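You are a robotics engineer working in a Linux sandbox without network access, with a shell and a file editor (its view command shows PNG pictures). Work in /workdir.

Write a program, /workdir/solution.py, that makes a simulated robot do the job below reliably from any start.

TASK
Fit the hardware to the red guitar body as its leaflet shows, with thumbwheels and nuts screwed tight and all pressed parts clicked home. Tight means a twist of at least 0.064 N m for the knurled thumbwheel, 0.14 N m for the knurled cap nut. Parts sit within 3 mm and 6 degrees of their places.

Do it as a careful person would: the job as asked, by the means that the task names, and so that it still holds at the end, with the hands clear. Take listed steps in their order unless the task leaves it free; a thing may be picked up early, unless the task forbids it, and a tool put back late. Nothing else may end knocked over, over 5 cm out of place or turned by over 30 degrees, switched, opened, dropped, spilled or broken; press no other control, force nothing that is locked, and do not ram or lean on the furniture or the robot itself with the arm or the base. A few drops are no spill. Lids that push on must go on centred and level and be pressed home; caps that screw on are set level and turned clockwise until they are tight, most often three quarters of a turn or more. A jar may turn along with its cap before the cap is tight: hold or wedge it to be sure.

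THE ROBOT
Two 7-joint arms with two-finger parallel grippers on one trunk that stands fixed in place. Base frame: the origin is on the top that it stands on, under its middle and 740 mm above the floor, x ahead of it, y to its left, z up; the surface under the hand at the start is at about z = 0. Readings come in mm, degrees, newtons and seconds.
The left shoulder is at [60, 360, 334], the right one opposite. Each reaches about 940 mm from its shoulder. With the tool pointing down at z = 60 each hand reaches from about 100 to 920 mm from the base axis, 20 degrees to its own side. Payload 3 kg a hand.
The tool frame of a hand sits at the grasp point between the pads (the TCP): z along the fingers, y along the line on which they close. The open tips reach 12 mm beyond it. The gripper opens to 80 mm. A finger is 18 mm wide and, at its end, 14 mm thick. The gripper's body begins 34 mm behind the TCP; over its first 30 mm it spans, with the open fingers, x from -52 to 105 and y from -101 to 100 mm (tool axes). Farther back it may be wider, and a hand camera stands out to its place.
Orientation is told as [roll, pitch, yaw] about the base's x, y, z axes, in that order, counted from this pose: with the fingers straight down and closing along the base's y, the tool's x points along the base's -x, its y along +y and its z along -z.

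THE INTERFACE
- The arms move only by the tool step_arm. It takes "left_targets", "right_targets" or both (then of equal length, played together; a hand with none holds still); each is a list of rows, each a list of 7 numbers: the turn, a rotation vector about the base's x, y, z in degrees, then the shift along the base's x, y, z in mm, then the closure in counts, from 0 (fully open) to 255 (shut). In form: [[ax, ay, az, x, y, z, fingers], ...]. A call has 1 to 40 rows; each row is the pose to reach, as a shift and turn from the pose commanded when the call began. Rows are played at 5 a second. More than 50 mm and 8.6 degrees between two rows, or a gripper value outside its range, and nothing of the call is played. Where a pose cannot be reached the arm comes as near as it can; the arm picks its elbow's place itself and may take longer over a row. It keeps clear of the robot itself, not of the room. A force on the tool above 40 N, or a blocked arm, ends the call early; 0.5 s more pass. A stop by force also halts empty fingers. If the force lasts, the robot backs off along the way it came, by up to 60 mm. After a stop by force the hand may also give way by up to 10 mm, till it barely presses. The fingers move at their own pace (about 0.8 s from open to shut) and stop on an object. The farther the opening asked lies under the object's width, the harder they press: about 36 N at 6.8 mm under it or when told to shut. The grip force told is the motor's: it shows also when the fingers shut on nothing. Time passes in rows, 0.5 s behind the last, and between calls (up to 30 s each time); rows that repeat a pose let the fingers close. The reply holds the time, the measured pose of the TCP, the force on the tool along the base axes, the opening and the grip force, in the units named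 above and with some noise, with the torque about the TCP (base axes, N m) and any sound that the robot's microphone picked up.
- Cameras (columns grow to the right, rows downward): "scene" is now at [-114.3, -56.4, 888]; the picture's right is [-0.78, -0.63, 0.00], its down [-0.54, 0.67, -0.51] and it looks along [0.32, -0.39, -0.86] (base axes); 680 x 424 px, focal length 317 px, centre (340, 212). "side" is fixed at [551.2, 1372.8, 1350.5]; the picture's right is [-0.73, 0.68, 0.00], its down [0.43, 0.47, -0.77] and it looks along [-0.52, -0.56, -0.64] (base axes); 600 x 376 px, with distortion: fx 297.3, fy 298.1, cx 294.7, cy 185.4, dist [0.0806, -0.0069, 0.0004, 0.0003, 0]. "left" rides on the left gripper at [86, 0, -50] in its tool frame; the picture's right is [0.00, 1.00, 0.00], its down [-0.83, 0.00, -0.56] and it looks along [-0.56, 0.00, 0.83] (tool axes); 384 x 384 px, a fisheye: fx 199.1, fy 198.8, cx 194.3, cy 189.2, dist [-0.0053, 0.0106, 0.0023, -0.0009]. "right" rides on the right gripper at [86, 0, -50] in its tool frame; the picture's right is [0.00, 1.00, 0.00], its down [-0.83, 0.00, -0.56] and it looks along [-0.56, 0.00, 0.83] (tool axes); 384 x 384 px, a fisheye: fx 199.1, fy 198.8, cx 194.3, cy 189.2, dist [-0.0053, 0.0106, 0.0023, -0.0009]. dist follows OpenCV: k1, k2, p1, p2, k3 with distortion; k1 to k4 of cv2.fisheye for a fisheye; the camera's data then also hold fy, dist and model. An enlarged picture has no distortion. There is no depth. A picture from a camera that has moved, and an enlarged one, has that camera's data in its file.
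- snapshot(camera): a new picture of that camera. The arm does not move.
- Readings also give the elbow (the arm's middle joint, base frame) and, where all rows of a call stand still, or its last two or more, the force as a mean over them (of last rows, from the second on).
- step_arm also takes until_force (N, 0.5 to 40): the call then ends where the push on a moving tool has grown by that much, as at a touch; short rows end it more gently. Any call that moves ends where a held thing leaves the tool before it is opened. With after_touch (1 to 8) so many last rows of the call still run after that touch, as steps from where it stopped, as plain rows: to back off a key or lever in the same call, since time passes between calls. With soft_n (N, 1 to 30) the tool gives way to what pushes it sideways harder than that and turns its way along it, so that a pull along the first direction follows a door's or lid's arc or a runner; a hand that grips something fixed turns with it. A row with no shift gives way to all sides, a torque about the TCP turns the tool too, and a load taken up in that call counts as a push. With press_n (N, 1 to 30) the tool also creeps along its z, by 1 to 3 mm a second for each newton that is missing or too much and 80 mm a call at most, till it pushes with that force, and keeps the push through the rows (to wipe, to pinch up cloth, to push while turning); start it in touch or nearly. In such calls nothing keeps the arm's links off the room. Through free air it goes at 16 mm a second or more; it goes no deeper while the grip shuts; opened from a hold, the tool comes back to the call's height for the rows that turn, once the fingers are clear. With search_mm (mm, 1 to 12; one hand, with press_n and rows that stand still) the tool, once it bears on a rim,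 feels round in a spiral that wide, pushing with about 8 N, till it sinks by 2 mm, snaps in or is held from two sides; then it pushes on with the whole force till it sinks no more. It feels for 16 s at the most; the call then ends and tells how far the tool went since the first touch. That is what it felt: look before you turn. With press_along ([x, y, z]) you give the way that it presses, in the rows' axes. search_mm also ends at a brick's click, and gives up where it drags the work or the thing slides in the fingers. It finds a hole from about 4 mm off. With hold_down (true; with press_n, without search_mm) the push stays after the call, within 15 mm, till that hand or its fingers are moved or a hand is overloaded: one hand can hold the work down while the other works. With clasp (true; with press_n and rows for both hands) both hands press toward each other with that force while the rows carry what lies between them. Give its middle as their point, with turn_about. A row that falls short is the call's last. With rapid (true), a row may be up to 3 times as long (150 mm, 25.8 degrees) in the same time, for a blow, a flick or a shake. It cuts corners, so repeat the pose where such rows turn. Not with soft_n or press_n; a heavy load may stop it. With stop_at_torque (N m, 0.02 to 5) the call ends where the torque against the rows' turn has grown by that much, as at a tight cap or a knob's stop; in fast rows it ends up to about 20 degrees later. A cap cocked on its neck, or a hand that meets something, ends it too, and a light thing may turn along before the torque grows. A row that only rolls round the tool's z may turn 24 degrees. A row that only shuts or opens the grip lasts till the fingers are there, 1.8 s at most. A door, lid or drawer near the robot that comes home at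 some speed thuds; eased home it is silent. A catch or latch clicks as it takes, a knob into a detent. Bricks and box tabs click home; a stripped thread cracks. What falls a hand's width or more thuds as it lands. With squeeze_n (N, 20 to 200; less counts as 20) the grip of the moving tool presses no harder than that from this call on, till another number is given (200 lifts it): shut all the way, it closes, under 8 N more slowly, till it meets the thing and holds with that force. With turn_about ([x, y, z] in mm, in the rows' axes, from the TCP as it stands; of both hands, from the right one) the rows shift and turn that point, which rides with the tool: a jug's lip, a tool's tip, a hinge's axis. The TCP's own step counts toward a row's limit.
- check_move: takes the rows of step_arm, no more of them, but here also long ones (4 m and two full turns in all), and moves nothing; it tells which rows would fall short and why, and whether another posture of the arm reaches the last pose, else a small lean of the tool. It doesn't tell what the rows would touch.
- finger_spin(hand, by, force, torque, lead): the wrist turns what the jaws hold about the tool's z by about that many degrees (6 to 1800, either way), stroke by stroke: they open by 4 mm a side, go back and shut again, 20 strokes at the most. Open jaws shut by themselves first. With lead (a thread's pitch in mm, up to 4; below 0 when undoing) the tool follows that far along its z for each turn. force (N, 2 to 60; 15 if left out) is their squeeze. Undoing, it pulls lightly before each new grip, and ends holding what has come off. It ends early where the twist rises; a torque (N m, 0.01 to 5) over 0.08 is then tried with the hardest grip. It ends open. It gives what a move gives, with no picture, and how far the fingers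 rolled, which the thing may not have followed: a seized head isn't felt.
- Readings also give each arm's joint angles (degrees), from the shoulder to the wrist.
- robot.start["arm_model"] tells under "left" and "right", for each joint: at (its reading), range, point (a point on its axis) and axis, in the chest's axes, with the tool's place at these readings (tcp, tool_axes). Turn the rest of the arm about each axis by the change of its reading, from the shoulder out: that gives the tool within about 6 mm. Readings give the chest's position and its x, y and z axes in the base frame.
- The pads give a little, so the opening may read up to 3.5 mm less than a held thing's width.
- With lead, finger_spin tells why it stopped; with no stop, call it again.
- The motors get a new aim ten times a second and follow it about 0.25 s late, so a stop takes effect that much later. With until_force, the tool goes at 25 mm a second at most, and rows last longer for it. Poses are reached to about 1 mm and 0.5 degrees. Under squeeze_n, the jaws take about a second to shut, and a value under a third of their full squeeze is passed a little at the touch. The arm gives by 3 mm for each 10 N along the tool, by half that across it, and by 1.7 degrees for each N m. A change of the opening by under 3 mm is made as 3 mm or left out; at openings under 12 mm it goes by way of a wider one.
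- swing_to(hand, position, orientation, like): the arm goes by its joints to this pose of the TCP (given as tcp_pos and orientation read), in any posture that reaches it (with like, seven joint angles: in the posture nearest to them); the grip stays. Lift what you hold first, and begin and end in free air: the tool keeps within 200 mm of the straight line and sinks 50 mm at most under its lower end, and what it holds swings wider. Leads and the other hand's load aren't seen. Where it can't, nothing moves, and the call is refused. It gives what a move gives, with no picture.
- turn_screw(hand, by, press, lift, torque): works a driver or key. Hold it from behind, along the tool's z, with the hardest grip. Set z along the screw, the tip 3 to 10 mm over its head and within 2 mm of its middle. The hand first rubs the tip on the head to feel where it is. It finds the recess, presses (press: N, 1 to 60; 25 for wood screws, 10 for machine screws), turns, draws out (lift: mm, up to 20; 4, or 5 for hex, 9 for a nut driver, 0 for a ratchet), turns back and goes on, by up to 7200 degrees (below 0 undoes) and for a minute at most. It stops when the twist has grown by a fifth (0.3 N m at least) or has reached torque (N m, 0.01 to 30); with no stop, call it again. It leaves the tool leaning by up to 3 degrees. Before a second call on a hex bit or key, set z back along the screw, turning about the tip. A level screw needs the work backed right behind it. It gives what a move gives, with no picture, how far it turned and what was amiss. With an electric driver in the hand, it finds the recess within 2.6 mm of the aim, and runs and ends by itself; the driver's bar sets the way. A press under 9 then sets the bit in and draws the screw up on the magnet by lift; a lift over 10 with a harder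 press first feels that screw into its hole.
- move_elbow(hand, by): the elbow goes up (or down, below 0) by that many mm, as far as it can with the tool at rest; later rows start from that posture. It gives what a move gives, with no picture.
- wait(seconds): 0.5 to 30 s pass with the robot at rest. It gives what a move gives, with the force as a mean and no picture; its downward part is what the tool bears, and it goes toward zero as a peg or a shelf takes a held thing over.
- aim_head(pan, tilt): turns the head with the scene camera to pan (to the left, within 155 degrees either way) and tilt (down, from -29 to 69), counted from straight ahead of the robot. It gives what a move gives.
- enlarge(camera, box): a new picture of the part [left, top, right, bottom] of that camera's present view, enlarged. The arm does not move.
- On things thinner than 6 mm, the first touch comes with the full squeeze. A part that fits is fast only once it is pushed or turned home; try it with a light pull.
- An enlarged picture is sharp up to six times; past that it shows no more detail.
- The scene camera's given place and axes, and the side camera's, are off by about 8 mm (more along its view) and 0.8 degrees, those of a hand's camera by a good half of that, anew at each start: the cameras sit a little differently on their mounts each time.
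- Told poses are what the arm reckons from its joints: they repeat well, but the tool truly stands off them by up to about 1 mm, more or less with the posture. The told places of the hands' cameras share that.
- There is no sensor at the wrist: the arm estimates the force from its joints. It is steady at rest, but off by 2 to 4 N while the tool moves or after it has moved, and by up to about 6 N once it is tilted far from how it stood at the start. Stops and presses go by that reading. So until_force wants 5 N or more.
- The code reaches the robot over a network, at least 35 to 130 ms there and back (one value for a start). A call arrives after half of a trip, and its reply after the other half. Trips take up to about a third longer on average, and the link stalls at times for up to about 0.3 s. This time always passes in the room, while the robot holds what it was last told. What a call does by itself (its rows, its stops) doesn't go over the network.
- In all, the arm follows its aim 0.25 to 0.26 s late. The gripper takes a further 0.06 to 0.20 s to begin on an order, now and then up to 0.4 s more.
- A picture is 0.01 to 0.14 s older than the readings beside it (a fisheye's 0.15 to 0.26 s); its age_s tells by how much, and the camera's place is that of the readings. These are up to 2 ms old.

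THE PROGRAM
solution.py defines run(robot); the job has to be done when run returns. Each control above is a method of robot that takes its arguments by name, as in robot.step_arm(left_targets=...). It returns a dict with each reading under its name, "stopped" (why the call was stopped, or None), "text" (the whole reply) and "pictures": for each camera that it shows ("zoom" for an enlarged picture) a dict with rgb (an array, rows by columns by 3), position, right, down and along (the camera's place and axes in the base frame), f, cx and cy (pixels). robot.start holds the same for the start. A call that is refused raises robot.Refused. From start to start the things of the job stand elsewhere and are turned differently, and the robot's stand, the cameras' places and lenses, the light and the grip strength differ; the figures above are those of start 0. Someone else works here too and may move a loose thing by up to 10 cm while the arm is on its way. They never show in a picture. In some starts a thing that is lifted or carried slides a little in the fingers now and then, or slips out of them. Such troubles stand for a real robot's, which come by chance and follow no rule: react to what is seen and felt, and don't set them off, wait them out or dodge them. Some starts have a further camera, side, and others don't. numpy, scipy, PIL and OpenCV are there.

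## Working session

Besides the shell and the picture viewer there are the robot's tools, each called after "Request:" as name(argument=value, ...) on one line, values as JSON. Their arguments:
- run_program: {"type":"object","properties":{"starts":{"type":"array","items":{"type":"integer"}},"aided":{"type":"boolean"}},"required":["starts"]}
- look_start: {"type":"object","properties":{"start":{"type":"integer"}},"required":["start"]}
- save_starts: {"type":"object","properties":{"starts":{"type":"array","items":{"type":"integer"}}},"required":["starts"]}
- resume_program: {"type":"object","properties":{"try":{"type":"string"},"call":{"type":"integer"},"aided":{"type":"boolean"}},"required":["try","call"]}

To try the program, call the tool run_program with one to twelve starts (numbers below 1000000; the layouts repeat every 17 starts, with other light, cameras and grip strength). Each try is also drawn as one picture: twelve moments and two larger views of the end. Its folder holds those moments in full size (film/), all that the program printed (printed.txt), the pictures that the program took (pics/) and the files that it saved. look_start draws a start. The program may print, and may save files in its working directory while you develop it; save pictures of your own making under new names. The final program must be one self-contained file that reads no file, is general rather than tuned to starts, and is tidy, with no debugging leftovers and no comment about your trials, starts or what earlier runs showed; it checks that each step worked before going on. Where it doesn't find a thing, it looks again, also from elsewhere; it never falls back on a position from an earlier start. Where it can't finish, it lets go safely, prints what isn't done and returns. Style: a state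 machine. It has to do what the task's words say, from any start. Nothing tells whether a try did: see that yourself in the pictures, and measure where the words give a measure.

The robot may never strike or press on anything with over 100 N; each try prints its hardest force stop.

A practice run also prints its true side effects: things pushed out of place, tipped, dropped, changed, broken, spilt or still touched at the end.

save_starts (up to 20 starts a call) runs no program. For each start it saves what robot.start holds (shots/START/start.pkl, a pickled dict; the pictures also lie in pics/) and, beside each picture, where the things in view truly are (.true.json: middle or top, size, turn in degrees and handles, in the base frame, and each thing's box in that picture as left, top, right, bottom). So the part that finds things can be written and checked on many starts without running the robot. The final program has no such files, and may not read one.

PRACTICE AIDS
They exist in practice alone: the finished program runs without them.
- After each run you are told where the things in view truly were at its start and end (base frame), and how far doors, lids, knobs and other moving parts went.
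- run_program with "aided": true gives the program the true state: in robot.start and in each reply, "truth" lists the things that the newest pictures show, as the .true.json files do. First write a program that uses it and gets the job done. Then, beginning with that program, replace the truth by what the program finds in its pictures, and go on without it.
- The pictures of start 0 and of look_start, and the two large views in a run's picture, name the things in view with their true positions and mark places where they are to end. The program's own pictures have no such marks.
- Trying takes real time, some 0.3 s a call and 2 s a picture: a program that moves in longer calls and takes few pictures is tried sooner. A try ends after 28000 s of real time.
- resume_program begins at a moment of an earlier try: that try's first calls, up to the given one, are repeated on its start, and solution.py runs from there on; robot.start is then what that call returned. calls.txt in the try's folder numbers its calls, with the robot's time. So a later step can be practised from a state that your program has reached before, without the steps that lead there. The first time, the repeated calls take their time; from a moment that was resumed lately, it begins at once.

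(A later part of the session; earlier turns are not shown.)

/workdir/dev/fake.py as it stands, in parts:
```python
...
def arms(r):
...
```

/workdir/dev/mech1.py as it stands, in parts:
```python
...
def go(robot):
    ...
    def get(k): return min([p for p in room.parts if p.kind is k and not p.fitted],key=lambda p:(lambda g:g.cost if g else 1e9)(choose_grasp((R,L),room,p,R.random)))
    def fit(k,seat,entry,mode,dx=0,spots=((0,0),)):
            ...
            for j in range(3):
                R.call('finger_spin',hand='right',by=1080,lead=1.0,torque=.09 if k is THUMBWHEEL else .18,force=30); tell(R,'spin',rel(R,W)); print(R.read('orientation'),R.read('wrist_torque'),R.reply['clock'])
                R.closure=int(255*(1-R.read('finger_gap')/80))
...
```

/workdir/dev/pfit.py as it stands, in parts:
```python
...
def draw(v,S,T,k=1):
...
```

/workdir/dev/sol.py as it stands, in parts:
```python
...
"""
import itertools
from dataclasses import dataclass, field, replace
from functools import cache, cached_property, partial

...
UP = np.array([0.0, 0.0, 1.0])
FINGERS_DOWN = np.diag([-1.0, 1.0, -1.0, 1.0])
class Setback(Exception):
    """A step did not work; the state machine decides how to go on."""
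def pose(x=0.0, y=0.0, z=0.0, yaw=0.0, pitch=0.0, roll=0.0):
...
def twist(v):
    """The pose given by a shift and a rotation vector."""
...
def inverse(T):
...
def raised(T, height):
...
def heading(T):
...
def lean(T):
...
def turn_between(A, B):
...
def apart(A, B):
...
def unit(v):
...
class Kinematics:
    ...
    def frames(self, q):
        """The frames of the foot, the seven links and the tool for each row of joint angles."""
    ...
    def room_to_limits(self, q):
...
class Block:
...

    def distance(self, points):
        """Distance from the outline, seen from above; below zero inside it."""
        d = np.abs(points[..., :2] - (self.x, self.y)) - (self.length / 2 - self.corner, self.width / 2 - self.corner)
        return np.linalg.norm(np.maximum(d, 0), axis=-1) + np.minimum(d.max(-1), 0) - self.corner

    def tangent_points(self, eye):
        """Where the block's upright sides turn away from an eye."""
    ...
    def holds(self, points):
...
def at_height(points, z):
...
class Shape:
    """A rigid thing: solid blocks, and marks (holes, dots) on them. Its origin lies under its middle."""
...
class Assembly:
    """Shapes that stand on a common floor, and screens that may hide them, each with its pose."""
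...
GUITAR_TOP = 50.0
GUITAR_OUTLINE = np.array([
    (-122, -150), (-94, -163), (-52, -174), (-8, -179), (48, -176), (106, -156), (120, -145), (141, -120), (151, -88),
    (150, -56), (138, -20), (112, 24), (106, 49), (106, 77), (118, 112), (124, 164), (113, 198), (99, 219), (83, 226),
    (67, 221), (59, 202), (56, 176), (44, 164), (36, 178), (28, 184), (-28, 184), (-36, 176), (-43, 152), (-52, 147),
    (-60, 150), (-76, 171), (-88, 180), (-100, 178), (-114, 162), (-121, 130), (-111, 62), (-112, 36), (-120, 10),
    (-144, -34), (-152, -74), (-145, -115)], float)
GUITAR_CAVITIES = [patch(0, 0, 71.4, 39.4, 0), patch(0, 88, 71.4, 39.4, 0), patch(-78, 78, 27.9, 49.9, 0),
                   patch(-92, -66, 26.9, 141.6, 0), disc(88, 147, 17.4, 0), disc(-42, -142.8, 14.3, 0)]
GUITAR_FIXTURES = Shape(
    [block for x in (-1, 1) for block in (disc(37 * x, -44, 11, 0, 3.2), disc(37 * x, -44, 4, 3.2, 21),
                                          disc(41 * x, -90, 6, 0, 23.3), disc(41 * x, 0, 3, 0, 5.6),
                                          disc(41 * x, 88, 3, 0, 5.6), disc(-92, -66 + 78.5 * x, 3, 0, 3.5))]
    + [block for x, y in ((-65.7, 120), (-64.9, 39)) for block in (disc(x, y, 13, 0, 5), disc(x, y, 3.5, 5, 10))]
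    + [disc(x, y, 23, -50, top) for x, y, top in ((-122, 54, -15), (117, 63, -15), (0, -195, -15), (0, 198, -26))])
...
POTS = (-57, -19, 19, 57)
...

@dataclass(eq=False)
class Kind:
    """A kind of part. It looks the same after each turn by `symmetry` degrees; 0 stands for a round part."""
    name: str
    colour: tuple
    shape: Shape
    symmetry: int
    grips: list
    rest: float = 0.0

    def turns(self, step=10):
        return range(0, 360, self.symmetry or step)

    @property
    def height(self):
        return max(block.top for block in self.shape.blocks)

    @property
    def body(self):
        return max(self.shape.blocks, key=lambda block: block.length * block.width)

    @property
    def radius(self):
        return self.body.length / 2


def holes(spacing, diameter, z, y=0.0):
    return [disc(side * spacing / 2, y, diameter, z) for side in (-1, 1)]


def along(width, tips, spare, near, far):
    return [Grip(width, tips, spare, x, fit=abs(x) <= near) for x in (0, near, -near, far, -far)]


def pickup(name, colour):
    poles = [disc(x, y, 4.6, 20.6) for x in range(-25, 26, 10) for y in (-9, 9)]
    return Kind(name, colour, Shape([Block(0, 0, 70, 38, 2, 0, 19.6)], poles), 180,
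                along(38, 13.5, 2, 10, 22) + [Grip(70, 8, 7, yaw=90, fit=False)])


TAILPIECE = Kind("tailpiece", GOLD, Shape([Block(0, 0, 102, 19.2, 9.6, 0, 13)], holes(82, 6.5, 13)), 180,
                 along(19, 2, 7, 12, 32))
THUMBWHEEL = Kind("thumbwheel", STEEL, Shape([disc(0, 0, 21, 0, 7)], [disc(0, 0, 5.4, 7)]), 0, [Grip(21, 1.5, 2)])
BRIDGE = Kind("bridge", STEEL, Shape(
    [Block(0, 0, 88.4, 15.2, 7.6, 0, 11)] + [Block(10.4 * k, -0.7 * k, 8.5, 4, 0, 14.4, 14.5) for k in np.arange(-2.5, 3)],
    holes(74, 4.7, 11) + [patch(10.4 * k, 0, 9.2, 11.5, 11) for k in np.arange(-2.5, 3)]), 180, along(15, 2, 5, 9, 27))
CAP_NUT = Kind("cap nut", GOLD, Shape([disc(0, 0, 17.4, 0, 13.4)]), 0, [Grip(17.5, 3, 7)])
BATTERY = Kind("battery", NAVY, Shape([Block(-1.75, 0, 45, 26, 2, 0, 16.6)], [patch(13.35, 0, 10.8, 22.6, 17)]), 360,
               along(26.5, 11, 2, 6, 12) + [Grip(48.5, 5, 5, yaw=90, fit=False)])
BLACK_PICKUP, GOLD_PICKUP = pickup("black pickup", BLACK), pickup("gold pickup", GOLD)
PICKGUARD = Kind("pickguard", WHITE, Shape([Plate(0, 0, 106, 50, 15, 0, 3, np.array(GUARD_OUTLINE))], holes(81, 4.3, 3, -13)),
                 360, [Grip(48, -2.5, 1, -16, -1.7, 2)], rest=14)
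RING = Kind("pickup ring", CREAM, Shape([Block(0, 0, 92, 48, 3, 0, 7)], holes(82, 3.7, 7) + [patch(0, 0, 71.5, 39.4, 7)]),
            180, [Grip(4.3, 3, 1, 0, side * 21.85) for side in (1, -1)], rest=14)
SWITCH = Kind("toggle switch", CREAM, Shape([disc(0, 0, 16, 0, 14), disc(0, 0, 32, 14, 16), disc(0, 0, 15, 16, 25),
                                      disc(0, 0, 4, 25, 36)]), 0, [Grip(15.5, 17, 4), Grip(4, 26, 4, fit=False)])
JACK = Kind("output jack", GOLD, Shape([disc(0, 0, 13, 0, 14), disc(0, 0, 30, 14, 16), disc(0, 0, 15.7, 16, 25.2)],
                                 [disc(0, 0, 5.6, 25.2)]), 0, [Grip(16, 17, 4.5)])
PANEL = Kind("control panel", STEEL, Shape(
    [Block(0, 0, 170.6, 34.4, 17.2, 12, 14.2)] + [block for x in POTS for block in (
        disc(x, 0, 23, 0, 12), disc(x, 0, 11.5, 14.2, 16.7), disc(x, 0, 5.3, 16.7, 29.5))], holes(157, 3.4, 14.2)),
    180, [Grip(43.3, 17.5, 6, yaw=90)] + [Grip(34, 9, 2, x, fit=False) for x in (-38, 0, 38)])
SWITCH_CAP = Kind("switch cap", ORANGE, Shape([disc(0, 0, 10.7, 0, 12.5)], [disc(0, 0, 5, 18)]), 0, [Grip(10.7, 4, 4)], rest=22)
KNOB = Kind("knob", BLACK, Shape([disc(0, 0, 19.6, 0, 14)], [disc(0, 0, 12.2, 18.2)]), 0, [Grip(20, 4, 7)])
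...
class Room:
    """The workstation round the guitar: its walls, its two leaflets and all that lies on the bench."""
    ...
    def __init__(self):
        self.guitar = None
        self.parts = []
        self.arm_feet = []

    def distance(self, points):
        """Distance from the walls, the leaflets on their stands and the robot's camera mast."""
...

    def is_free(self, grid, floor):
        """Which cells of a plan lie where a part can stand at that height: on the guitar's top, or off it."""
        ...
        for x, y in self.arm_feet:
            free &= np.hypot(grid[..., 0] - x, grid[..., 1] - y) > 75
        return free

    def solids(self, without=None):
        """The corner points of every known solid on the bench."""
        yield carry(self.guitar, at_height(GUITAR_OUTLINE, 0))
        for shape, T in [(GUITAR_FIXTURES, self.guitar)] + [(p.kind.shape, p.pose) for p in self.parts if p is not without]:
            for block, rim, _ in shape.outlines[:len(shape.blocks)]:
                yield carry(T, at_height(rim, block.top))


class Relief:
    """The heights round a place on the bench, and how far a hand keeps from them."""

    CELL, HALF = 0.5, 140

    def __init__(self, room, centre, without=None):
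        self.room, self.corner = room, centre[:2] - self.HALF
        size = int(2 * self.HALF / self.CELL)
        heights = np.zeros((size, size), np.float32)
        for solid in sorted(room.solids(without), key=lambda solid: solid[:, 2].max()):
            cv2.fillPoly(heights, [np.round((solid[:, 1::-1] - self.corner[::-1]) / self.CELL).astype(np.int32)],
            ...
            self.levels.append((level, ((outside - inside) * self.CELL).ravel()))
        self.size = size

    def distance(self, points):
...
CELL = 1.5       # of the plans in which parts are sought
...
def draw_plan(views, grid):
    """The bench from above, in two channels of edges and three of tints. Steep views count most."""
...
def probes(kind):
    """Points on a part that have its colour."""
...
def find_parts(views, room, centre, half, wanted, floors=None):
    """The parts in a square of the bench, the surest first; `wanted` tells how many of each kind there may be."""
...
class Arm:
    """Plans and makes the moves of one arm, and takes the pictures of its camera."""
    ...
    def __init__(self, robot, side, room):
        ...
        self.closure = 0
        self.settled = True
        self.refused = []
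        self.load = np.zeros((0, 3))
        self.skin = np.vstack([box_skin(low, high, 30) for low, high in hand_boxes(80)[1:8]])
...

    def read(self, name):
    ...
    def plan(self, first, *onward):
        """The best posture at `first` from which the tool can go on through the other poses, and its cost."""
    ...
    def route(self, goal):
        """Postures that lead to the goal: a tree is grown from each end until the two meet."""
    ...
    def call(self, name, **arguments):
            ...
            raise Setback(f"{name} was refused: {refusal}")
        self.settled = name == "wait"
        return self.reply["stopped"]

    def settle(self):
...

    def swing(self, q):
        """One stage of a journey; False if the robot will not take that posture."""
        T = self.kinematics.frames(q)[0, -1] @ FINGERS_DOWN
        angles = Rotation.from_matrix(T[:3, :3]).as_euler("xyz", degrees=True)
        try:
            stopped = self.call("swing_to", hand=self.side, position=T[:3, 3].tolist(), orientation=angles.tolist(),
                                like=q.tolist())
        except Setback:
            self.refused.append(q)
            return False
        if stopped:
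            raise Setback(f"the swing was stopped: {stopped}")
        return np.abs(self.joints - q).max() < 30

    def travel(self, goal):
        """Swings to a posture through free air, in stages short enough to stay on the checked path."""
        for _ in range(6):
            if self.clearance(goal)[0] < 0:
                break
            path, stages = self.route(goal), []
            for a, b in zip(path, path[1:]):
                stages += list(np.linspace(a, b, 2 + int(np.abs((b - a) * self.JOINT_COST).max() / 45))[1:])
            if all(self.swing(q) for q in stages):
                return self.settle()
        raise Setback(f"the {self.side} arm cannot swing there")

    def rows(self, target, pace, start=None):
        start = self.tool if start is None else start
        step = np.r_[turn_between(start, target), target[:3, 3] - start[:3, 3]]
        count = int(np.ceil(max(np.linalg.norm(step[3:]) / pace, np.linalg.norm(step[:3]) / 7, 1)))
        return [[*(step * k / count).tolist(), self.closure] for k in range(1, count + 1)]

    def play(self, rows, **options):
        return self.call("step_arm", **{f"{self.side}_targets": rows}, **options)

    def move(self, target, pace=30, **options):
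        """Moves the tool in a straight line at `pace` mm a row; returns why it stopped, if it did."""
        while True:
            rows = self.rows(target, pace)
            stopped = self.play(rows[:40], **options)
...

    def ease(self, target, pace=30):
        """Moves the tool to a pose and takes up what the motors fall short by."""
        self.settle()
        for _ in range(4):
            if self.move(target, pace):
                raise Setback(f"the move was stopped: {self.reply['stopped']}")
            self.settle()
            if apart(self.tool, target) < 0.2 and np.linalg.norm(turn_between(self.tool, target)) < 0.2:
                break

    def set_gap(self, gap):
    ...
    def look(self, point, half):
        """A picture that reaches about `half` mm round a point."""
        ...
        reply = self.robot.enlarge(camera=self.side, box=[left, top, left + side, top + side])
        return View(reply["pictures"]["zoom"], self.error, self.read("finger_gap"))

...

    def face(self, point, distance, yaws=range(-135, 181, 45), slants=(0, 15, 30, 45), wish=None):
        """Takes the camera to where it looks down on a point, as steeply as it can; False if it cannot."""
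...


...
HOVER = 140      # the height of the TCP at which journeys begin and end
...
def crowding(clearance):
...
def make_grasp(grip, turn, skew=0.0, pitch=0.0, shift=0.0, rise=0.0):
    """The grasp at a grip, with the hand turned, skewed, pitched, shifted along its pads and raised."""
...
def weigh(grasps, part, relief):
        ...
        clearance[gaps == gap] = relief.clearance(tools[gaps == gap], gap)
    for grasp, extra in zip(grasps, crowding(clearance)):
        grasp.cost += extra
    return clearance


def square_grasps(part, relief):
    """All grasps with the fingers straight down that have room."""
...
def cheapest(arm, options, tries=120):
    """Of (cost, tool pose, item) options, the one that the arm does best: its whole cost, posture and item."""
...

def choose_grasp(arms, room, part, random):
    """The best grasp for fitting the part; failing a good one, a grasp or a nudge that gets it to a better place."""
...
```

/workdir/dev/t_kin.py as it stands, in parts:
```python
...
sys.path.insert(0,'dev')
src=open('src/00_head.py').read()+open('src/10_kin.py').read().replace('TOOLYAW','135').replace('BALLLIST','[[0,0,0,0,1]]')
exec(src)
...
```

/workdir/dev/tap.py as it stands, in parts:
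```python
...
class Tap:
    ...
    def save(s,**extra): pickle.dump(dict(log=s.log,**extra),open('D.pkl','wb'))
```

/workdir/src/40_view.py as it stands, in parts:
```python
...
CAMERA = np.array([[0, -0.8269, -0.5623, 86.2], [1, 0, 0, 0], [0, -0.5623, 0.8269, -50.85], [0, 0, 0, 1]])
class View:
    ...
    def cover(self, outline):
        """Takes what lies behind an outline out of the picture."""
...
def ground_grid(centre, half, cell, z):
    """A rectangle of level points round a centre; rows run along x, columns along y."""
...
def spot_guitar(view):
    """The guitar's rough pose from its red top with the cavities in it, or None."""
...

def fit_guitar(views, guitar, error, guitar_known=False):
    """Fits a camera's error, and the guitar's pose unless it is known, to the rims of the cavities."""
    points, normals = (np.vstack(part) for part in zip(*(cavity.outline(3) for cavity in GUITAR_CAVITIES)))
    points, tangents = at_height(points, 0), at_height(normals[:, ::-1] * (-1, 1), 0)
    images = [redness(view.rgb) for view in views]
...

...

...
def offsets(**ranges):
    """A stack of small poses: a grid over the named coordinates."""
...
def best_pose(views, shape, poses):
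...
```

```bash
cd /workdir; python3 - <<'E'
p='src/00_head.py'; s=open(p).read()
s=s.replace('''import itertools
from dataclasses''','''import itertools
from collections import Counter
from dataclasses''').replace('from functools','from enum import Enum\nfrom functools')
open(p,'w').write(s)

p='src/25_parts.py'; s=open(p).read()
s+='''

@dataclass(eq=False)
class Seat:
    """A part's place in the guitar's frame, and how the part goes in.

    Counted from the seated height, the part meets its posts or its hole at `entry` and first rests at `catch`.
    It is screwed down to `torque`, or it snaps home under the fingertips at `press`: their x, y, yaw and opening.
    """
    step: int
    kind: Kind
    pose: np.ndarray
    entry: float
    catch: float = 0.0
    torque: float = 0.0
    press: tuple = None
    needs: Kind = None
    part: Part = None
    setbacks: int = 0


def leaflet():
    """The seats in the order of the leaflet's steps."""
    middle = (0, 0, 0, 0)
    return [Seat(2, TAILPIECE, pose(0, -90), 23.3),
            *(Seat(2, THUMBWHEEL, pose(x, -44, 3.2), 17.8, 3.3, torque=0.09) for x in (37, -37)),
            Seat(3, BRIDGE, pose(0, -44, 10.2), 10.8, needs=THUMBWHEEL),
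            *(Seat(3, CAP_NUT, pose(x, -90, 13), 10.3, 6.4, torque=0.19, needs=TAILPIECE) for x in (41, -41)),
            Seat(4, BATTERY, pose(-78, 78, -15.6, yaw=-90), 15.6, 5.3),
            Seat(4, BLACK_PICKUP, pose(0, 0, -11), 11),
            Seat(4, GOLD_PICKUP, pose(0, 88, -11), 11),
            Seat(5, PICKGUARD, pose(-78.3, 79.4, 5, yaw=90.55), 5, 1.8, press=(0, -13, 90, 74), needs=BATTERY),
            Seat(5, RING, pose(0, 0), 8.6, 5.8, press=(0, 0, 90, 74), needs=BLACK_PICKUP),
            Seat(5, RING, pose(0, 88), 8.6, 5.8, press=(0, 0, 90, 74), needs=GOLD_PICKUP),
            Seat(6, SWITCH, pose(88, 147, -14), 14, 1.5, press=middle),
            Seat(6, JACK, pose(-42, -142.8, -14), 14, 1.5, press=middle),
            Seat(6, PANEL, pose(-92, -66, -12, yaw=90), 12, 1.2, press=(0, 0, 90, 30)),
            Seat(7, SWITCH_CAP, pose(88, 147, 11), 12, 2, press=middle, needs=SWITCH),
            *(Seat(7, KNOB, pose(-92, -66 + y, 4.7), 12.8, 1.6, press=middle, needs=PANEL) for y in POTS)]
'''
open(p,'w').write(s)

p='src/30_room.py'; s=open(p).read()
s=s.replace('''        self.parts = []
''','''        self.parts = []
        self.clutter = []
''')
s=s.replace('''        yield carry(self.guitar, at_height(GUITAR_OUTLINE, 0))
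''','''        yield carry(self.guitar, at_height(GUITAR_OUTLINE, 0))
        yield from self.clutter
''')
s=s.replace('''    CELL, HALF = 0.5, 140

    def __init__(self, room, centre, without=None):
        self.room, self.corner = room, centre[:2] - self.HALF
        size = int(2 * self.HALF / self.CELL)
        heights = np.zeros((size, size), np.float32)
''','''    SIZE = 560

    def __init__(self, room, centre, without=None, cell=0.5):
        self.room, self.cell, self.corner = room, cell, centre[:2] - self.SIZE * cell / 2
        heights = np.zeros((self.SIZE, self.SIZE), np.float32)
''').replace('self.CELL','self.cell').replace('        self.size = size\n','').replace('self.size','self.SIZE')
s=s.replace('''    def distance(self, points):
        """Room to the side; room above counts threefold, since heights are known better."""
        cells = np.clip(np.round((points[..., :2] - self.corner) / self.cell).astype(int), 0, self.SIZE - 1)
        cells = cells[..., 0] * self.SIZE + cells[..., 1]
        d = np.minimum(self.room.distance(points), 8 * points[..., 2] - 3)
''','''    def distance(self, points, floor=True):
        """Room to the side; room above counts threefold, since heights are known better."""
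        cells = np.clip(np.round((points[..., :2] - self.corner) / self.cell).astype(int), 0, self.SIZE - 1)
        cells = cells[..., 0] * self.SIZE + cells[..., 1]
        d = np.minimum(self.room.distance(points), 8 * points[..., 2] - 3 if floor else np.inf)
''')
open(p,'w').write(s)

p='src/45_search.py'; s=open(p).read()
s+='''

def overlap(a, b):
    """Whether two sightings claim the same spot."""
    def inside(a, b):
        return (b.kind.body.distance(carry(inverse(b.pose) @ a.pose, probes(a.kind))) < 0).mean()
    return max(inside(a, b), inside(b, a)) > 0.15


def sift(sightings, wanted):
    """The surest sightings that can all be true."""
    parts = []
    for part in sorted(sightings, key=lambda part: -part.score):
        if (part.score > 0.35 and sum(other.kind is part.kind for other in parts) < wanted[part.kind]
                and not any(overlap(part, other) for other in parts)):
            parts.append(part)
    return parts


def find_clutter(views, room, centre, half):
    """The outlines of what else stands on the bench. A stand is as high as the feet of the parts on it."""
    grid = ground_grid(centre, half, CELL, 12)
    tints = cv2.GaussianBlur(draw_plan(views, grid)[..., 2:], (0, 0), 1.5)
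    apart_from_known = Relief(replace_clutter(room), np.asarray(centre), cell=2.5).distance(grid - 11 * UP, floor=False)
    things = ((tints[..., 1] > 0.14) | (tints[..., 2] < -0.2)) & (apart_from_known > 9) & room.is_free(grid, 0)
    return things
'''
a=s.index('def find_clutter'); s=s[:a]+'''def find_clutter(views, room, centre, half):
    """The outlines of what else stands on the bench. A stand is as high as the feet of the parts on it."""
    grid = ground_grid(centre, half, CELL, 12)
    tints = cv2.GaussianBlur(draw_plan(views, grid)[..., 2:], (0, 0), 1.5)
    free = room.is_free(grid, 0, foot_radius=150) & (room.distance(grid + 60 * UP) > 45)
    for part in room.parts:
        if not part.kind.rest:
            free &= part.kind.body.distance(carry(inverse(part.pose), grid)) > 4
    free = cv2.erode(free.astype(np.uint8), np.ones((7, 7)))
    things = cv2.morphologyEx(free * ((tints[..., 1] > 0.14) | (tints[..., 2] < -0.2)), cv2.MORPH_OPEN, np.ones((13, 13)))
    outlines = []
    for contour in cv2.findContours(things, cv2.RETR_EXTERNAL, cv2.CHAIN_APPROX_SIMPLE)[0]:
        outline = grid[contour[:, 0, 1], contour[:, 0, 0], :2]
        rests = [part.kind.rest for part in room.parts
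                 if cv2.pointPolygonTest(np.float32(outline), tuple(part.pose[:2, 3]), False) > 0]
        outlines.append(at_height(outline, min(rests, default=30)))
    return outlines
'''
open(p,'w').write(s)
p='src/30_room.py'; s=open(p).read()
s=s.replace('def is_free(self, grid, floor):','def is_free(self, grid, floor, foot_radius=75):').replace('- y) > 75','- y) > foot_radius')
open(p,'w').write(s)

p='src/40_view.py'; s=open(p).read()
s=s.replace('def fit_guitar(views, guitar, error, guitar_known=False):','def fit_guitar(views, cavities, guitar, error, guitar_known=False):').replace('for cavity in GUITAR_CAVITIES)))\n    points, tangents','for cavity in cavities)))\n    points, tangents')
open(p,'w').write(s)

p='src/50_arm.py'; s=open(p).read()
s=s.replace('''        self.settled = name == "wait"
        return''','''        self.settled = name == "wait"
        self.snapped |= "snap" in self.reply["text"].partition("heard")[2]
        return''')
s=s.replace('''        self.settled = True
''','''        self.settled = True
        self.snapped = False
''')
a=s.index('    def swing(self, q):'); b=s.index('    def rows(self')
s=s[:a]+'''    def swing(self, q):
        """One stage of a journey, in halves if need be; False if the robot will not take that posture."""
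        T = self.kinematics.frames(q)[0, -1] @ FINGERS_DOWN
        angles = Rotation.from_matrix(T[:3, :3]).as_euler("xyz", degrees=True)
        try:
            stopped = self.call("swing_to", hand=self.side, position=T[:3, 3].tolist(), orientation=angles.tolist(),
                                like=q.tolist())
        except Setback:
            if np.abs(q - self.joints).max() > 12:
                return self.swing((self.joints + q) / 2) and self.swing(q)
            self.refused.append(q)
            return False
        if stopped:
            raise Setback(f"the swing was stopped: {stopped}")
        return np.abs(self.joints - q).max() < 30

    def travel(self, goal):
        """Swings to a posture through free air, in stages short enough to stay on the checked path."""
        for _ in range(6):
            if self.clearance(goal)[0] < 0:
                break
            path, stages = self.route(goal), []
            for a, b in zip(path, path[1:]):
                stages += list(np.linspace(a, b, 2 + int(np.abs((b - a) * self.JOINT_COST).max() / 45))[1:])
            if all(self.swing(q) for q in stages):
                self.refused = []
                return self.settle()
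        raise Setback(f"the {self.side} arm cannot swing there")

    def go(self, *choices):
        """Travels to the first of these tool poses that the arm can take; False if there is none."""
        for T in choices:
            posture, _ = self.plan(T)
            if posture is not None:
                self.travel(posture)
                return True
        return False

'''+s[b:]
s=s.replace('''    def ease(self, target, pace=30):
        """Moves the tool to a pose and takes up what the motors fall short by."""
        self.settle()
        for _ in range(4):
            if self.move(target, pace):
                raise Setback(f"the move was stopped: {self.reply['stopped']}")
            self.settle()
            if apart(self.tool, target) < 0.2 and np.linalg.norm(turn_between(self.tool, target)) < 0.2:
                break
''','''    def glide(self, target, pace=30):
        """A straight move that has to get there untouched."""
        stopped = self.move(target, pace)
        if stopped or np.linalg.norm(self.tool[:3, 3] - target[:3, 3]) > 12:
            raise Setback(f"the move fell short: {stopped or 'out of reach'}")

    def ease(self, target, pace=30, within=0.25):
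        """Moves the tool to a pose and takes up what the motors fall short by."""
        for _ in range(4):
            self.settle()
            if (np.linalg.norm(self.tool[:3, 3] - target[:3, 3]) < 4 * within
                    and max(apart(self.tool, target), np.linalg.norm(turn_between(self.tool, target))) < within):
                break
            self.glide(target, pace)

    def rise(self, height):
        if self.tool[2, 3] < height:
            self.glide(raised(self.tool, height - self.tool[2, 3]))

    def press(self, force, rows=8, **options):
        return self.play([[0, 0, 0, 0, 0, 0, self.closure]] * rows, press_n=force, **options)

    def relax(self):
        """Takes back the push that is left after a touch or a press."""
        self.settle()
        if self.read("ft_force")[2] > 6:
            self.move(raised(self.tool, 0.3 * (self.read("ft_force")[2] - 2)), pace=3)
''')
s=s.replace('slants=(0, 15, 30, 45), wish=None','slants=(0, 15, 30, 45)')
open(p,'w').write(s)

p='src/60_grasp.py'; s=open(p).read()
s=s.replace('''    for grasp, extra in zip(grasps, crowding(clearance)):
        grasp.cost += extra
    return clearance


def square''','''    for grasp, extra in zip(grasps, crowding(clearance) + blindness(tools, part, relief)):
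        grasp.cost += extra
    return clearance


def blindness(tools, part, relief):
    """A cost for each tool pose from above which the camera cannot see the part."""
    top = carry(part.pose, part.kind.body.top * UP)
    rays = top + np.arange(10, 90, 8)[:, None] * unit((raised(tools, 40) @ CAMERA)[:, None, :3, 3] - top)
    return 70 * (relief.distance(rays).min(1) < 0)


def square''')
a=s.index('def choose_grasp')
s=s[:a]+'''def choose_grasp(arms, room, part, random, may_fit=True):
    """The best grasp for fitting the part; failing a good one, a grasp or a nudge that gets it to a better place."""
    relief, best = Relief(room, part.pose[:3, 3], part), None
    square = square_grasps(part, relief)
    slanted, pushes = (cache(partial(draw, part, relief, random)) for draw in (slanted_grasps, nudges))
    choices = ((0, arms[0], lambda: [grasp for grasp in square if grasp.square and may_fit]), (250, arms[0], lambda: square),
               (250, arms[0], slanted), (400, arms[1], lambda: square + slanted()),
               (400, arms[0], pushes), (550, arms[1], pushes))
    for surcharge, arm, grasps in choices:
        if best and best.cost < surcharge + 100:
            break
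        cost, posture, grasp = cheapest(arm, [(grasp.cost, part.pose @ grasp.tool, grasp) for grasp in grasps()])
        if grasp and (best is None or cost + surcharge < best.cost):
            best = replace(grasp, cost=cost + surcharge, arm=arm, posture=posture, square=not surcharge)
    return best


def choose_spot(arm, fitting_arm, room, part, held, gap):
    """A roomy place on the mat to set a part down: the posture above it and the part's pose there."""
    centre = carry(room.guitar, np.array([0.0, 60, -GUITAR_TOP]))
    relief, kind = Relief(room, centre, part, cell=2), part.kind
    spots = ground_grid(centre, (330, 420), 15, 1).reshape(-1, 3)
    room_around = np.minimum(relief.distance(spots, floor=False), room.distance(spots + 150 * UP) - 40) - kind.radius
    reach = np.linalg.norm(spots[:, :2] - fitting_arm.foot, axis=1)
    costs = (3 * np.maximum(0, 75 - room_around) + np.maximum(0, np.abs(reach - 520) - 160)
             + 0.08 * np.linalg.norm(spots - part.pose[:3, 3], axis=1) + np.where(room_around > 12, 0, np.inf))
    options, taken = [], []
    for k in np.argsort(costs)[:400]:
        if np.isfinite(costs[k]) and len(taken) < 14 and all(np.linalg.norm(spots[k] - spot) > 55 for spot in taken):
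            taken.append(spots[k])
            poses = pose(*spots[k, :2]) @ offsets(yaw=range(0, 360, 30))
            clearance = np.minimum(relief.clearance(poses @ inverse(held), gap),
                                   relief.clearance(poses @ make_grasp(kind.grips[0], 0).tool, gap))
            options += [(costs[k] + crowding(free - 4), T @ inverse(held), T) for T, free in zip(poses, clearance) if free > 1]
    return cheapest(arm, options)[1:]
'''
open(p,'w').write(s)
E
cat > src/70_job.py <<'E'


# ---------------------------------------------------------------------------------- the job

State = Enum("State", "START FIND_GUITAR SURVEY CHOOSE LOCATE SEEK NUDGE PICK SET_DOWN CARRY INSERT SCREW SNAP "
                      "RELEASE PRESS CHECK RECOVER FINISH DONE")


class Job:
    """The state machine. Each state is the method of its name and returns the next state."""

    PATIENCE = 10        # setbacks that a seat may cost

    def __init__(self, robot):
        self.room, self.seats = Room(), leaflet()
        self.arms = right, left = Arm(robot, "right", self.room), Arm(robot, "left", self.room)
        right.other, left.other = left, right
        self.arm = right
        self.random = np.random.default_rng(0)
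        self.surveys = self.idle_setbacks = 0
        self.seat = self.part = self.grasp = None
        self.held = None             # the part's pose in the tool frame, while it is in the hand
        self.first_sight = None      # that pose as the hand's camera saw it right after the grip
        self.place = None            # the seat's pose as the part is turned to go in, in the guitar's frame
        self.guitar = None           # the guitar's pose as it was last seen from close above the seat
        self.lookout = None          # where to seek a part that is not where it was

    def run(self):
        state = State.START
        while state is not State.DONE:
            try:
                state = getattr(self, state.name.lower())()
            except Setback as setback:
                print(f"{state.name}{f' of the {self.part.kind.name}' if self.part else ''}: {setback}")
                if self.seat:
                    self.seat.setbacks += 1
                else:
                    self.idle_setbacks += 1
                hopeless = self.idle_setbacks > self.PATIENCE or (self.seat and self.seat.setbacks > 2 * self.PATIENCE)
                state = State.DONE if state is State.FINISH else State.FINISH if hopeless else State.RECOVER

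    # -- finding things

    def start(self):
        """Takes the left hand up and out of the way."""
        left = self.arms[1]
        T = left.tool
        T[0, 3], T[2, 3] = min(T[0, 3], 400), 420
        left.move(T)
        self.park(left)
        return State.FIND_GUITAR

    def find_guitar(self):
        for x, y, z in ((400, -300, 380), (380, -80, 420), (340, -420, 450), (400, 150, 420)):
            if self.arm.go(pose(x, y, z, pitch=24) @ FINGERS_DOWN):
                view = self.arm.look((x - 20, y, GUITAR_TOP), 450)
                rough = spot_guitar(view)
                if rough is not None:
                    self.room.guitar, _, _ = fit_guitar([view], GUITAR_CAVITIES, rough, self.arm.error)
                    self.calibrate(self.arm, [view])
                    return State.SURVEY
        raise Setback("the guitar is not in sight")

    def survey(self):
        """Looks over the whole bench for the parts that are still to be fitted."""
        self.take_up(self.arms[0])
        shift = np.array([(0, 0), (-60, 80), (45, 130)][self.surveys % 3])
        self.surveys += 1
        views = self.look_over(self.viewpoints() + (*shift, 0))
        centre, half = carry(self.room.guitar, np.array([-35.0, 110, 0])), (400, 565)
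        self.take_stock(views, centre, half)
        self.room.clutter = find_clutter(views, self.room, centre, half)
        return State.CHOOSE

    def seek(self):
        """Looks from several sides round the place where a part was."""
        self.take_up(self.arms[0])
        points = self.viewpoints()
        distances = np.linalg.norm(points[:, :2] - self.lookout[:2], axis=1)
        views = self.look_over([(*self.lookout[:2], 0), *points[np.argsort(distances)[:3]]])
        self.take_stock(views, self.lookout, 150)
        return State.CHOOSE

    def choose(self):
        """Takes the next seat of the leaflet, and the part for it that is easiest to get."""
        self.seat = self.part = None
        missing = {seat.kind for seat in self.seats if not seat.part}
        self.seat = next((seat for seat in self.seats if not seat.part and seat.setbacks <= self.PATIENCE
                          and seat.needs not in missing), None)
        if not self.seat:
            return State.FINISH
        parts = [part for part in self.room.parts if part.kind is self.seat.kind and not part.fitted]
        if not parts:
            self.seat.setbacks += 4
            return State.SURVEY
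        options = [(choose_grasp(self.arms, self.room, part, self.random), part) for part in parts]
        self.grasp, self.part = min(options, key=lambda option: option[0].cost if option[0] else np.inf)
        if not self.grasp:
            self.seat.setbacks += 3
            raise Setback("the hand cannot get at it")
        return State.LOCATE

    def locate(self):
        """Goes above the part and finds exactly where it lies."""
        arm, part, kind = self.grasp.arm, self.part, self.part.kind
        self.take_up(arm)
        arm.travel(self.grasp.posture)
        arm.set_gap(self.grasp.gap)
        views = [self.look_at_bench(carry(part.pose, kind.body.top * UP), kind.radius + 16)]
        steps = np.arange(-6, 6.1, 0.8)
        turns = np.arange(-6, 6.1, 1.5) if kind.symmetry else [0]
        T = best_pose(views, kind.shape, part.pose @ offsets(x=steps, y=steps, yaw=turns))
        T = fit_shape(views, kind.shape, T, T, (2, 2, 0, 0, 0, 3 * bool(kind.symmetry)))
        if agreement(views[0], kind.shape, T) < 0.4:
            print(f"The {kind.name} is not where it was.")
            self.seat.setbacks += 1
            self.room.parts.remove(part)
            self.lookout = part.pose[:3, 3]
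            return State.SEEK
        arm.glide(raised(T @ self.grasp.tool, 35))
        views.append(self.look_at_bench(carry(T, kind.body.top * UP), kind.radius + 10))
        part.pose = fit_shape(views, kind.shape, T, T, (2, 2, 0.7, 0, 0, 3 * bool(kind.symmetry)))
        if agreement(views[1], kind.shape, part.pose) < 0.3:
            raise Setback("it does not look right from close by")
        return State.PICK if self.grasp.push is None else State.NUDGE

    # -- moving parts

    def nudge(self):
        """Pushes the part out of its corner."""
        arm, part = self.arm, self.part
        self.reach_down()
        shift = pose(*part.pose[:3, :3] @ self.grasp.push)
        start = arm.tool
        arm.move(shift @ start, pace=5, until_force=12)
        self.lookout = part.pose[:3, 3] + arm.tool[:3, 3] - start[:3, 3]
        arm.glide(pose(*-2 * unit(shift[:3, 3]), 0) @ arm.tool)
        arm.rise(HOVER)
        self.seat.setbacks += 1
        return State.SEEK

    def pick(self):
        arm, part, grasp = self.arm, self.part, self.grasp
        self.reach_down()
        arm.set_gap(0)
        if not self.is_holding():
            raise Setback(f"the fingers shut to {arm.read('finger_gap')} mm")
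        self.held = self.first_sight = gripped(part, grasp, arm.tool)
        self.first_sight, _ = self.see_held()
        arm.load = carry(self.held, np.vstack([at_height(part.kind.body.outline(25)[0], z) for z in (0, part.kind.height)]))
        arm.rise(max(HOVER, arm.tool[2, 3] + 45))
        return State.CARRY if grasp.square else State.SET_DOWN

    def set_down(self):
        """Puts the part in a roomy place, from where it can be taken squarely."""
        arm, part = self.arm, self.part
        posture, spot = choose_spot(arm, self.arms[0], self.room, part, self.held, self.grasp.gap)
        if spot is None:
            raise Setback("there is no free place for it")
        arm.travel(posture)
        self.follow_slide()
        arm.glide(raised(spot @ inverse(self.held), 8))
        arm.move(raised(spot @ inverse(self.held), -1.5), pace=1.5, until_force=8)
        self.let_go(self.grasp.gap)
        part.pose = spot
        arm.rise(HOVER)
        self.seat.setbacks += 1
        return State.CHOOSE

    def carry(self):
        """Brings the part above its seat, turned so that the hand has the most room there."""
        arm, seat = self.arm, self.seat
        places = seat.pose @ offsets(yaw=seat.kind.turns(15))
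        tools = self.room.guitar @ raised(places, seat.catch) @ inverse(self.held)
        relief = Relief(self.room, (self.room.guitar @ seat.pose)[:3, 3], self.part)
        costs = crowding(relief.clearance(raised(tools, 1), self.grasp.grip.width + 4))
        _, posture, self.place = cheapest(arm, list(zip(costs, tools, places)))
        if posture is None:
            raise Setback("the arm does not reach its seat")
        arm.travel(posture)
        self.guitar = self.room.guitar
        return State.INSERT

    # -- fitting parts

    def insert(self):
        """Lines the part up by eye and lowers it till it rests."""
        arm, seat = self.arm, self.seat
        arm.ease(raised(self.seated_tool(), seat.entry + 12), within=0.6)
        self.follow_slide()
        self.see_guitar()
        seated = self.seated_tool()
        arm.ease(raised(seated, seat.entry + 3), pace=10)
        arm.snapped = False
        arm.move(raised(seated, max(-3, GUITAR_TOP + 12.7 - seated[2, 3])), pace=1.5, until_force=9)
        highest = seat.catch + min(2.5, (seat.entry - seat.catch) / 2)
        if self.height() > highest:
            arm.press(12, rows=5, search_mm=4)
        if self.height() > highest or not self.is_holding():
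            raise Setback(f"it sticks {self.height():.1f} mm above its seat")
        return State.SCREW if seat.torque else State.SNAP if seat.press and seat.kind is not RING else State.RELEASE

    def snap(self):
        """Pushes the held part home."""
        for force in (12, 20, 27):
            if not self.arm.snapped:
                self.arm.press(force)
        return State.RELEASE

    def screw(self):
        """Spins the wheel or nut down its thread till it is tight, keeping the hand on the thread's axis."""
        arm, seat, gap = self.arm, self.seat, self.grasp.grip.width + 8
        if self.held is not None:
            self.let_go(gap)
        axis = self.guitar @ seat.pose
        for _ in range(12):
            tool = pose(*axis[:3, 3] + (self.grasp.grip.tips + 13.5) * UP, yaw=heading(arm.tool @ FINGERS_DOWN)) @ FINGERS_DOWN
            if arm.kinematics.room_to_limits(arm.joints)[()] < 2.5:
                arm.rise(HOVER)
                _, posture, tool = cheapest(arm, [(0, T, T) for T in tool @ offsets(yaw=range(0, 360, 30))])
                arm.travel(posture)
                arm.ease(raised(tool, 22))
            arm.ease(tool, pace=8, within=0.35)
            stopped = arm.call("finger_spin", hand=arm.side, by=540, force=30, torque=seat.torque, lead=0.8)
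            arm.set_gap(gap)
            if "twist" in (stopped or ""):
                return State.CHECK
        raise Setback("it does not get tight")

    def release(self):
        self.let_go(max(12.5, self.grasp.grip.width + 4))
        return State.PRESS if self.seat.press and not self.arm.snapped else State.CHECK

    def press(self):
        """Presses the part home from above with the fingertips."""
        arm, seat = self.arm, self.seat
        x, y, yaw, gap = seat.press
        arm.rise(HOVER)
        arm.set_gap(gap)
        spot = self.guitar @ self.place @ pose(x, y, seat.kind.height + 12, yaw=yaw)
        tools = spot @ offsets(yaw=range(0, 360, 180 if gap else 30)) @ FINGERS_DOWN
        _, posture, tool = cheapest(arm, [(0, T, T) for T in tools])
        if posture is None:
            raise Setback("the arm does not reach its seat")
        arm.travel(posture)
        arm.ease(raised(tool, 9))
        arm.move(raised(tool, -3), pace=1.5, until_force=9)
        for force in (14, 22, 30):
            if not arm.snapped:
                arm.press(force)
        arm.relax()
        if not arm.snapped:
            raise Setback("it does not snap home")
        return State.CHECK

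    def check(self):
        """Looks whether the part sits in its place."""
        arm, seat, kind = self.arm, self.seat, self.seat.kind
        arm.rise(arm.tool[2, 3] + 35)
        arm.set_gap(70)
        self.part.pose, self.part.fitted = self.room.guitar @ self.place, True
        self.see_guitar()
        seated = self.guitar @ self.place
        view = arm.look(carry(seated, kind.height / 2 * UP), kind.radius + 10)
        shape = Assembly([(kind.shape, self.place)], [])
        T = best_pose([view], shape, self.guitar @ offsets(z=np.arange(-4, 8.1, 0.5)))
        T = fit_shape([view], shape, T, seated, (0.3, 0.3, 3, 1, 1, bool(kind.symmetry)))
        high, sure = (inverse(seated) @ T @ self.place)[2, 3], agreement(view, shape, T)
        print(f"Step {seat.step}: the {kind.name} is fitted ({high:+.1f} mm, {sure:.2f}).")
        seat.part = self.part
        arm.rise(HOVER)
        return State.CHOOSE

    # -- getting out of trouble

    def recover(self):
        """Gets the hand clear after a setback, and goes on from what it then holds."""
        arm = self.arm
        if self.room.guitar is None or not arm.calibrated:
            return State.START if arm is self.arms[0] else State.CHOOSE
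        if self.held is not None and self.is_holding():
            arm.rise(HOVER)
            return State.CARRY if self.grasp.square and self.seat.setbacks % 3 and self.seat.setbacks <= self.PATIENCE else State.SET_DOWN
        lost, self.lookout = self.held is not None, arm.tool[:3, 3]
        self.let_go(max(self.grasp.gap if self.grasp else 0, arm.read("finger_gap")))
        arm.rise(HOVER)
        if lost:
            self.room.parts.remove(self.part)
        return State.SEEK if self.part else State.CHOOSE if self.surveys else State.SURVEY

    def finish(self):
        undone = [seat.kind.name for seat in self.seats if not seat.part]
        print("Not done: " + ", ".join(undone) if undone else "All the hardware is fitted.")
        self.arm.rise(HOVER)
        self.park(self.arm)
        return State.DONE

    # -- what the states share

    def park(self, arm):
        places = ((220, 660, 400, 60),) if arm.side == "left" else ((330, -400, 720, 0), (300, -330, 600, 0))
        if not arm.go(*(pose(*place) @ FINGERS_DOWN for place in places)):
            raise Setback(f"the {arm.side} arm cannot be parked")

    def take_up(self, arm):
        """Goes on with this arm, with the other one out of its way."""
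        if arm is not self.arm:
            self.park(self.arm)
            self.arm = arm
        if not arm.calibrated:
            self.calibrate(arm, [])

    def calibrate(self, arm, views):
        """Finds the error of a hand's camera on the guitar; the first arm also fixes the guitar's pose."""
        guitar, known = self.room.guitar, arm.other.calibrated
        for x, y, z, yaw, pitch in ((0, 0, 220, 0, 10), (0, 30, 140, -80, 0), (0, -60, 140, 80, 0), (0, 0, 200, 150, 10),
                                    (0, 0, 200, -150, 10), (0, 60, 110, 0, 0), (-20, -60, 110, 0, 0)):
            if arm.go(guitar @ pose(x, y, z, yaw=yaw, pitch=pitch) @ FINGERS_DOWN):
                views.append(arm.look(carry(guitar, np.array([-10.0, y, 0])), 0.8 * z))
        filled = [seat.pose[:3, 3] for seat in self.seats if seat.part]
        cavities = [cavity for cavity in GUITAR_CAVITIES if all(cavity.distance(point) > 0 for point in filled)]
        if len(views) < 2 or not cavities:
            raise Setback(f"the {arm.side} camera does not see enough of the guitar")
        guitar, error, share = fit_guitar(views, cavities, guitar, arm.error, known)
        if share < 0.5:
            raise Setback(f"the {arm.side} camera does not make out the guitar's cavities")
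        self.room.guitar, arm.error, arm.calibrated = guitar, error, True

    def viewpoints(self):
        """Points of the bench round the guitar, row by row in a zigzag."""
        columns = (290, 150, -10, -175, -330)
        points = np.array([(x, y, -GUITAR_TOP) for row, y in enumerate((-370, -220, -60, 100, 265, 440))
                           for x in columns[::1 if row % 2 else -1] if abs(x) > 100 or abs(y) > 150])
        points = carry(self.room.guitar, points)
        from_feet = np.linalg.norm(points[:, None, :2] - self.room.arm_feet, axis=2).min(1)
        return points[(self.room.distance(points + 100 * UP) > -15) & (from_feet > 100)]

    def look_over(self, points):
        self.arm.set_gap(80)
        return [self.look_at_bench(point, 140) for point in points if self.arm.face(point, 380)]

    def look_at_bench(self, point, half):
        view = self.arm.look(point, half)
        view.cover(carry(self.room.guitar, at_height(GUITAR_OUTLINE, 0)))
        return view

    def take_stock(self, views, centre, half):
        """Renews what is known of the loose parts in a rectangle of the bench."""
        wanted = Counter(seat.kind for seat in self.seats if not seat.part)
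        beyond = [part for part in self.room.parts
                  if not part.fitted and (np.abs(part.pose[:2, 3] - centre[:2]) > np.subtract(half, 30)).any()]
        sightings = find_parts(views, self.room, centre, half, wanted)
        self.room.parts = [part for part in self.room.parts if part.fitted] + sift(sightings + beyond, wanted)

    def reach_down(self):
        """Lowers the hand to the chosen grasp."""
        arm, T = self.arm, self.part.pose.copy()
        T[2, 3] = round(T[2, 3] / 7) * 7 if T[2, 3] < 18 else T[2, 3]
        tool = T @ self.grasp.tool
        arm.ease(raised(tool, 30), within=0.35)
        arm.move(tool, pace=10, until_force=10)
        arm.settle()
        if np.linalg.norm(arm.tool[:3, 3] - tool[:3, 3]) > 2:
            raise Setback("the hand did not get down to it")

    def is_holding(self):
        width = self.grasp.grip.width
        return max(1.2, width - 4.5) < self.arm.read("finger_gap") < width + 2.5

    def see_held(self):
        """The part's pose in the hand as the camera sees it, and how sure that is."""
        kind = self.part.kind
        view = self.arm.look(carry(self.arm.tool @ self.first_sight, kind.height / 2 * UP), kind.radius + 6)
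        T = fit_shape([view], kind.shape, view.tool @ self.first_sight, view.tool,
                      (1, 0.4, 1, 0.5, 2, bool(kind.symmetry)), (2, 1.2, 0.7, 0.4))
        return inverse(view.tool) @ T, agreement(view, kind.shape, T)

    def follow_slide(self):
        """Takes account of how the part has slid in the fingers."""
        if not self.is_holding():
            raise Setback("it has slipped out of the fingers")
        sight, sure = self.see_held()
        slide = sight @ inverse(self.first_sight)
        if np.linalg.norm(sight[:3, 3] - self.first_sight[:3, 3]) > 0.8 or lean(slide) > 1.5:
            self.held, self.first_sight = slide @ self.held, sight

    def see_guitar(self):
        """Finds the guitar anew round the seat, as this posture's camera sees it."""
        guitar = self.room.guitar
        view = self.arm.look((guitar @ self.place)[:3, 3], 75)
        fitted = [(part.kind.shape, inverse(guitar) @ part.pose) for part in self.room.parts if part.fitted]
        in_hand = [] if self.held is None else [(self.part.kind.shape, inverse(guitar) @ view.tool @ self.held)]
        scene = Assembly([(Shape(GUITAR_FIXTURES.blocks[:-4], GUITAR_CAVITIES), np.eye(4)), *fitted], in_hand)
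        self.guitar = fit_shape([view], scene, guitar, guitar @ self.place, (1, 1, 0.7, 0.1, 0.1, 0.2))

    def seated_tool(self):
        return self.guitar @ self.place @ inverse(self.held)

    def height(self):
        """How high the held part is above its seat."""
        return self.arm.tool[2, 3] - self.seated_tool()[2, 3]

    def let_go(self, gap):
        self.arm.relax()
        self.arm.set_gap(gap)
        self.held, self.arm.load = None, np.zeros((0, 3))


def gripped(part, grasp, tool):
    """A part's pose in the tool frame once the fingers have centred it and turned it along their pads."""
    held = inverse(tool) @ part.pose
    grip = grasp.grip
    middle = carry(held, np.array([grip.x, grip.y, grip.tips]))
    if part.kind.symmetry:
        across = (held @ pose(yaw=grip.yaw))[:3, 1]
        skew = np.degrees(np.cross(across, (0, np.sign(across[1]), 0)))
        held = pose(*middle) @ twist((0, 0, 0, *skew)) @ pose(*-middle) @ held
    return pose(y=-middle[1]) @ held


def run(robot):
    Job(robot).run()
E
cat > solution.py <<'E'
import sys; sys.path.insert(0,'/workdir/dev')
from harness import *
def run(robot): main(robot, stop_at='CHOOSE', keep=True)
E
cat > dev/harness.py <<'E'
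# runs the job with logging
import sys,traceback,time,os,re,pickle
sys.path.insert(0,'/workdir/dev')
os.environ.setdefault('OMP_NUM_THREADS','1')
import sol
from sol import *
from tap import Tap
from pfit import draw
cv2.setNumThreads(1)
np.set_printoptions(suppress=True,linewidth=200,precision=2)
N=int(re.search(r'start(\d+)',os.getcwd()).group(1)) if 'start' in os.getcwd() else -1
def vec(T): return np.r_[T[:3,3],Rotation.from_matrix(T[:3,:3]).as_rotvec(degrees=True)]
class Stop(Exception): pass
def main(robot,stop_at=None,keep=False,prepare=None):
    so=sys.stdout; sys.stdout=open('log.txt','w',buffering=1); t0=time.time(); tap=Tap(robot,keep); job=Job(tap); cur=['']
    fit0=sol.fit_shape
    def fit(views,shape,start,frame,spread,*a):
        T=fit0(views,shape,start,frame,spread,*a)
        if cur[0] not in('SURVEY','SEEK'):
            who=sys._getframe(1).f_code.co_name; v=views[-1]
            print('      #%d %s d'%(tap.n,who),vec(inverse(frame)@T@inverse(start)@frame),'%.2f'%agreement(v,shape,T))
            cv2.imwrite('o%04d_%s.jpg'%(tap.n,who),draw(v,shape,T))
        return T
    sol.fit_shape=fit
    for st in State:
        if st.name=='DONE': continue
        def wrap(st=st,f=getattr(job,st.name.lower())):
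            cur[0]=tap.tag=st.name
            if st.name==stop_at: raise Stop
            tap.f.write('== %s\n'%st.name); x=''
            if st.name=='LOCATE': g=job.grasp; x='%s at %s %s c%d %s tilt%d q%s'%(job.part.kind.name,job.part.pose[:3,3].round(),g.arm.side,g.cost,'square' if g.square else 'relay' if g.push is None else 'push%s'%g.push.round(),180-lean(g.tool),g.posture.round())
            if st.name in('SNAP','SCREW','RELEASE') and job.held is not None: x='h%.1f snapped=%s'%(job.height(),job.arm.snapped)
            print('  [%d %.0fs cpu%.0f] %s %s'%(tap.n,tap.last['clock'],time.process_time(),st.name,x))
            if st.name in('CHOOSE','SURVEY','SEEK'):
                try: pickle.dump(dict(room=job.room,seats=job.seats,errors=[a.error for a in job.arms],cal=[a.calibrated for a in job.arms],side=job.arm.side,surveys=job.surveys,lookout=job.lookout,state=st.name),open('s%04d.pkl'%tap.n,'wb'))
                except Exception as e: print('no pickle',e)
            r=f()
            if st.name in('SURVEY','SEEK'): print('   stock:',' '.join('%s(%d,%d,%d)%.2f'%(p.kind.name.split()[-1][:5],*p.pose[:3,3].round(),p.score) for p in job.room.parts if not p.fitted))
            return r
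        setattr(job,st.name.lower(),wrap)
    try:
        if prepare: prepare(job)
        job.run()
    except Stop: pass
    except Exception: traceback.print_exc(file=sys.stdout)
    if keep: tap.save(G=job.room.guitar,error=job.arms[0].error)
    sys.stdout=so
    print('done %d/20, setbacks %d, %.0f s, real %.0f, cpu %.0f'%(sum(bool(s.part) for s in job.seats),sum(s.setbacks for s in job.seats),tap.last['clock'],time.time()-t0,time.process_time()))
E
python3 dev/build.py; cd /workdir; python3 -c "
import sys; sys.path.insert(0,'dev')
import harness"
```

```text
(no output)
```

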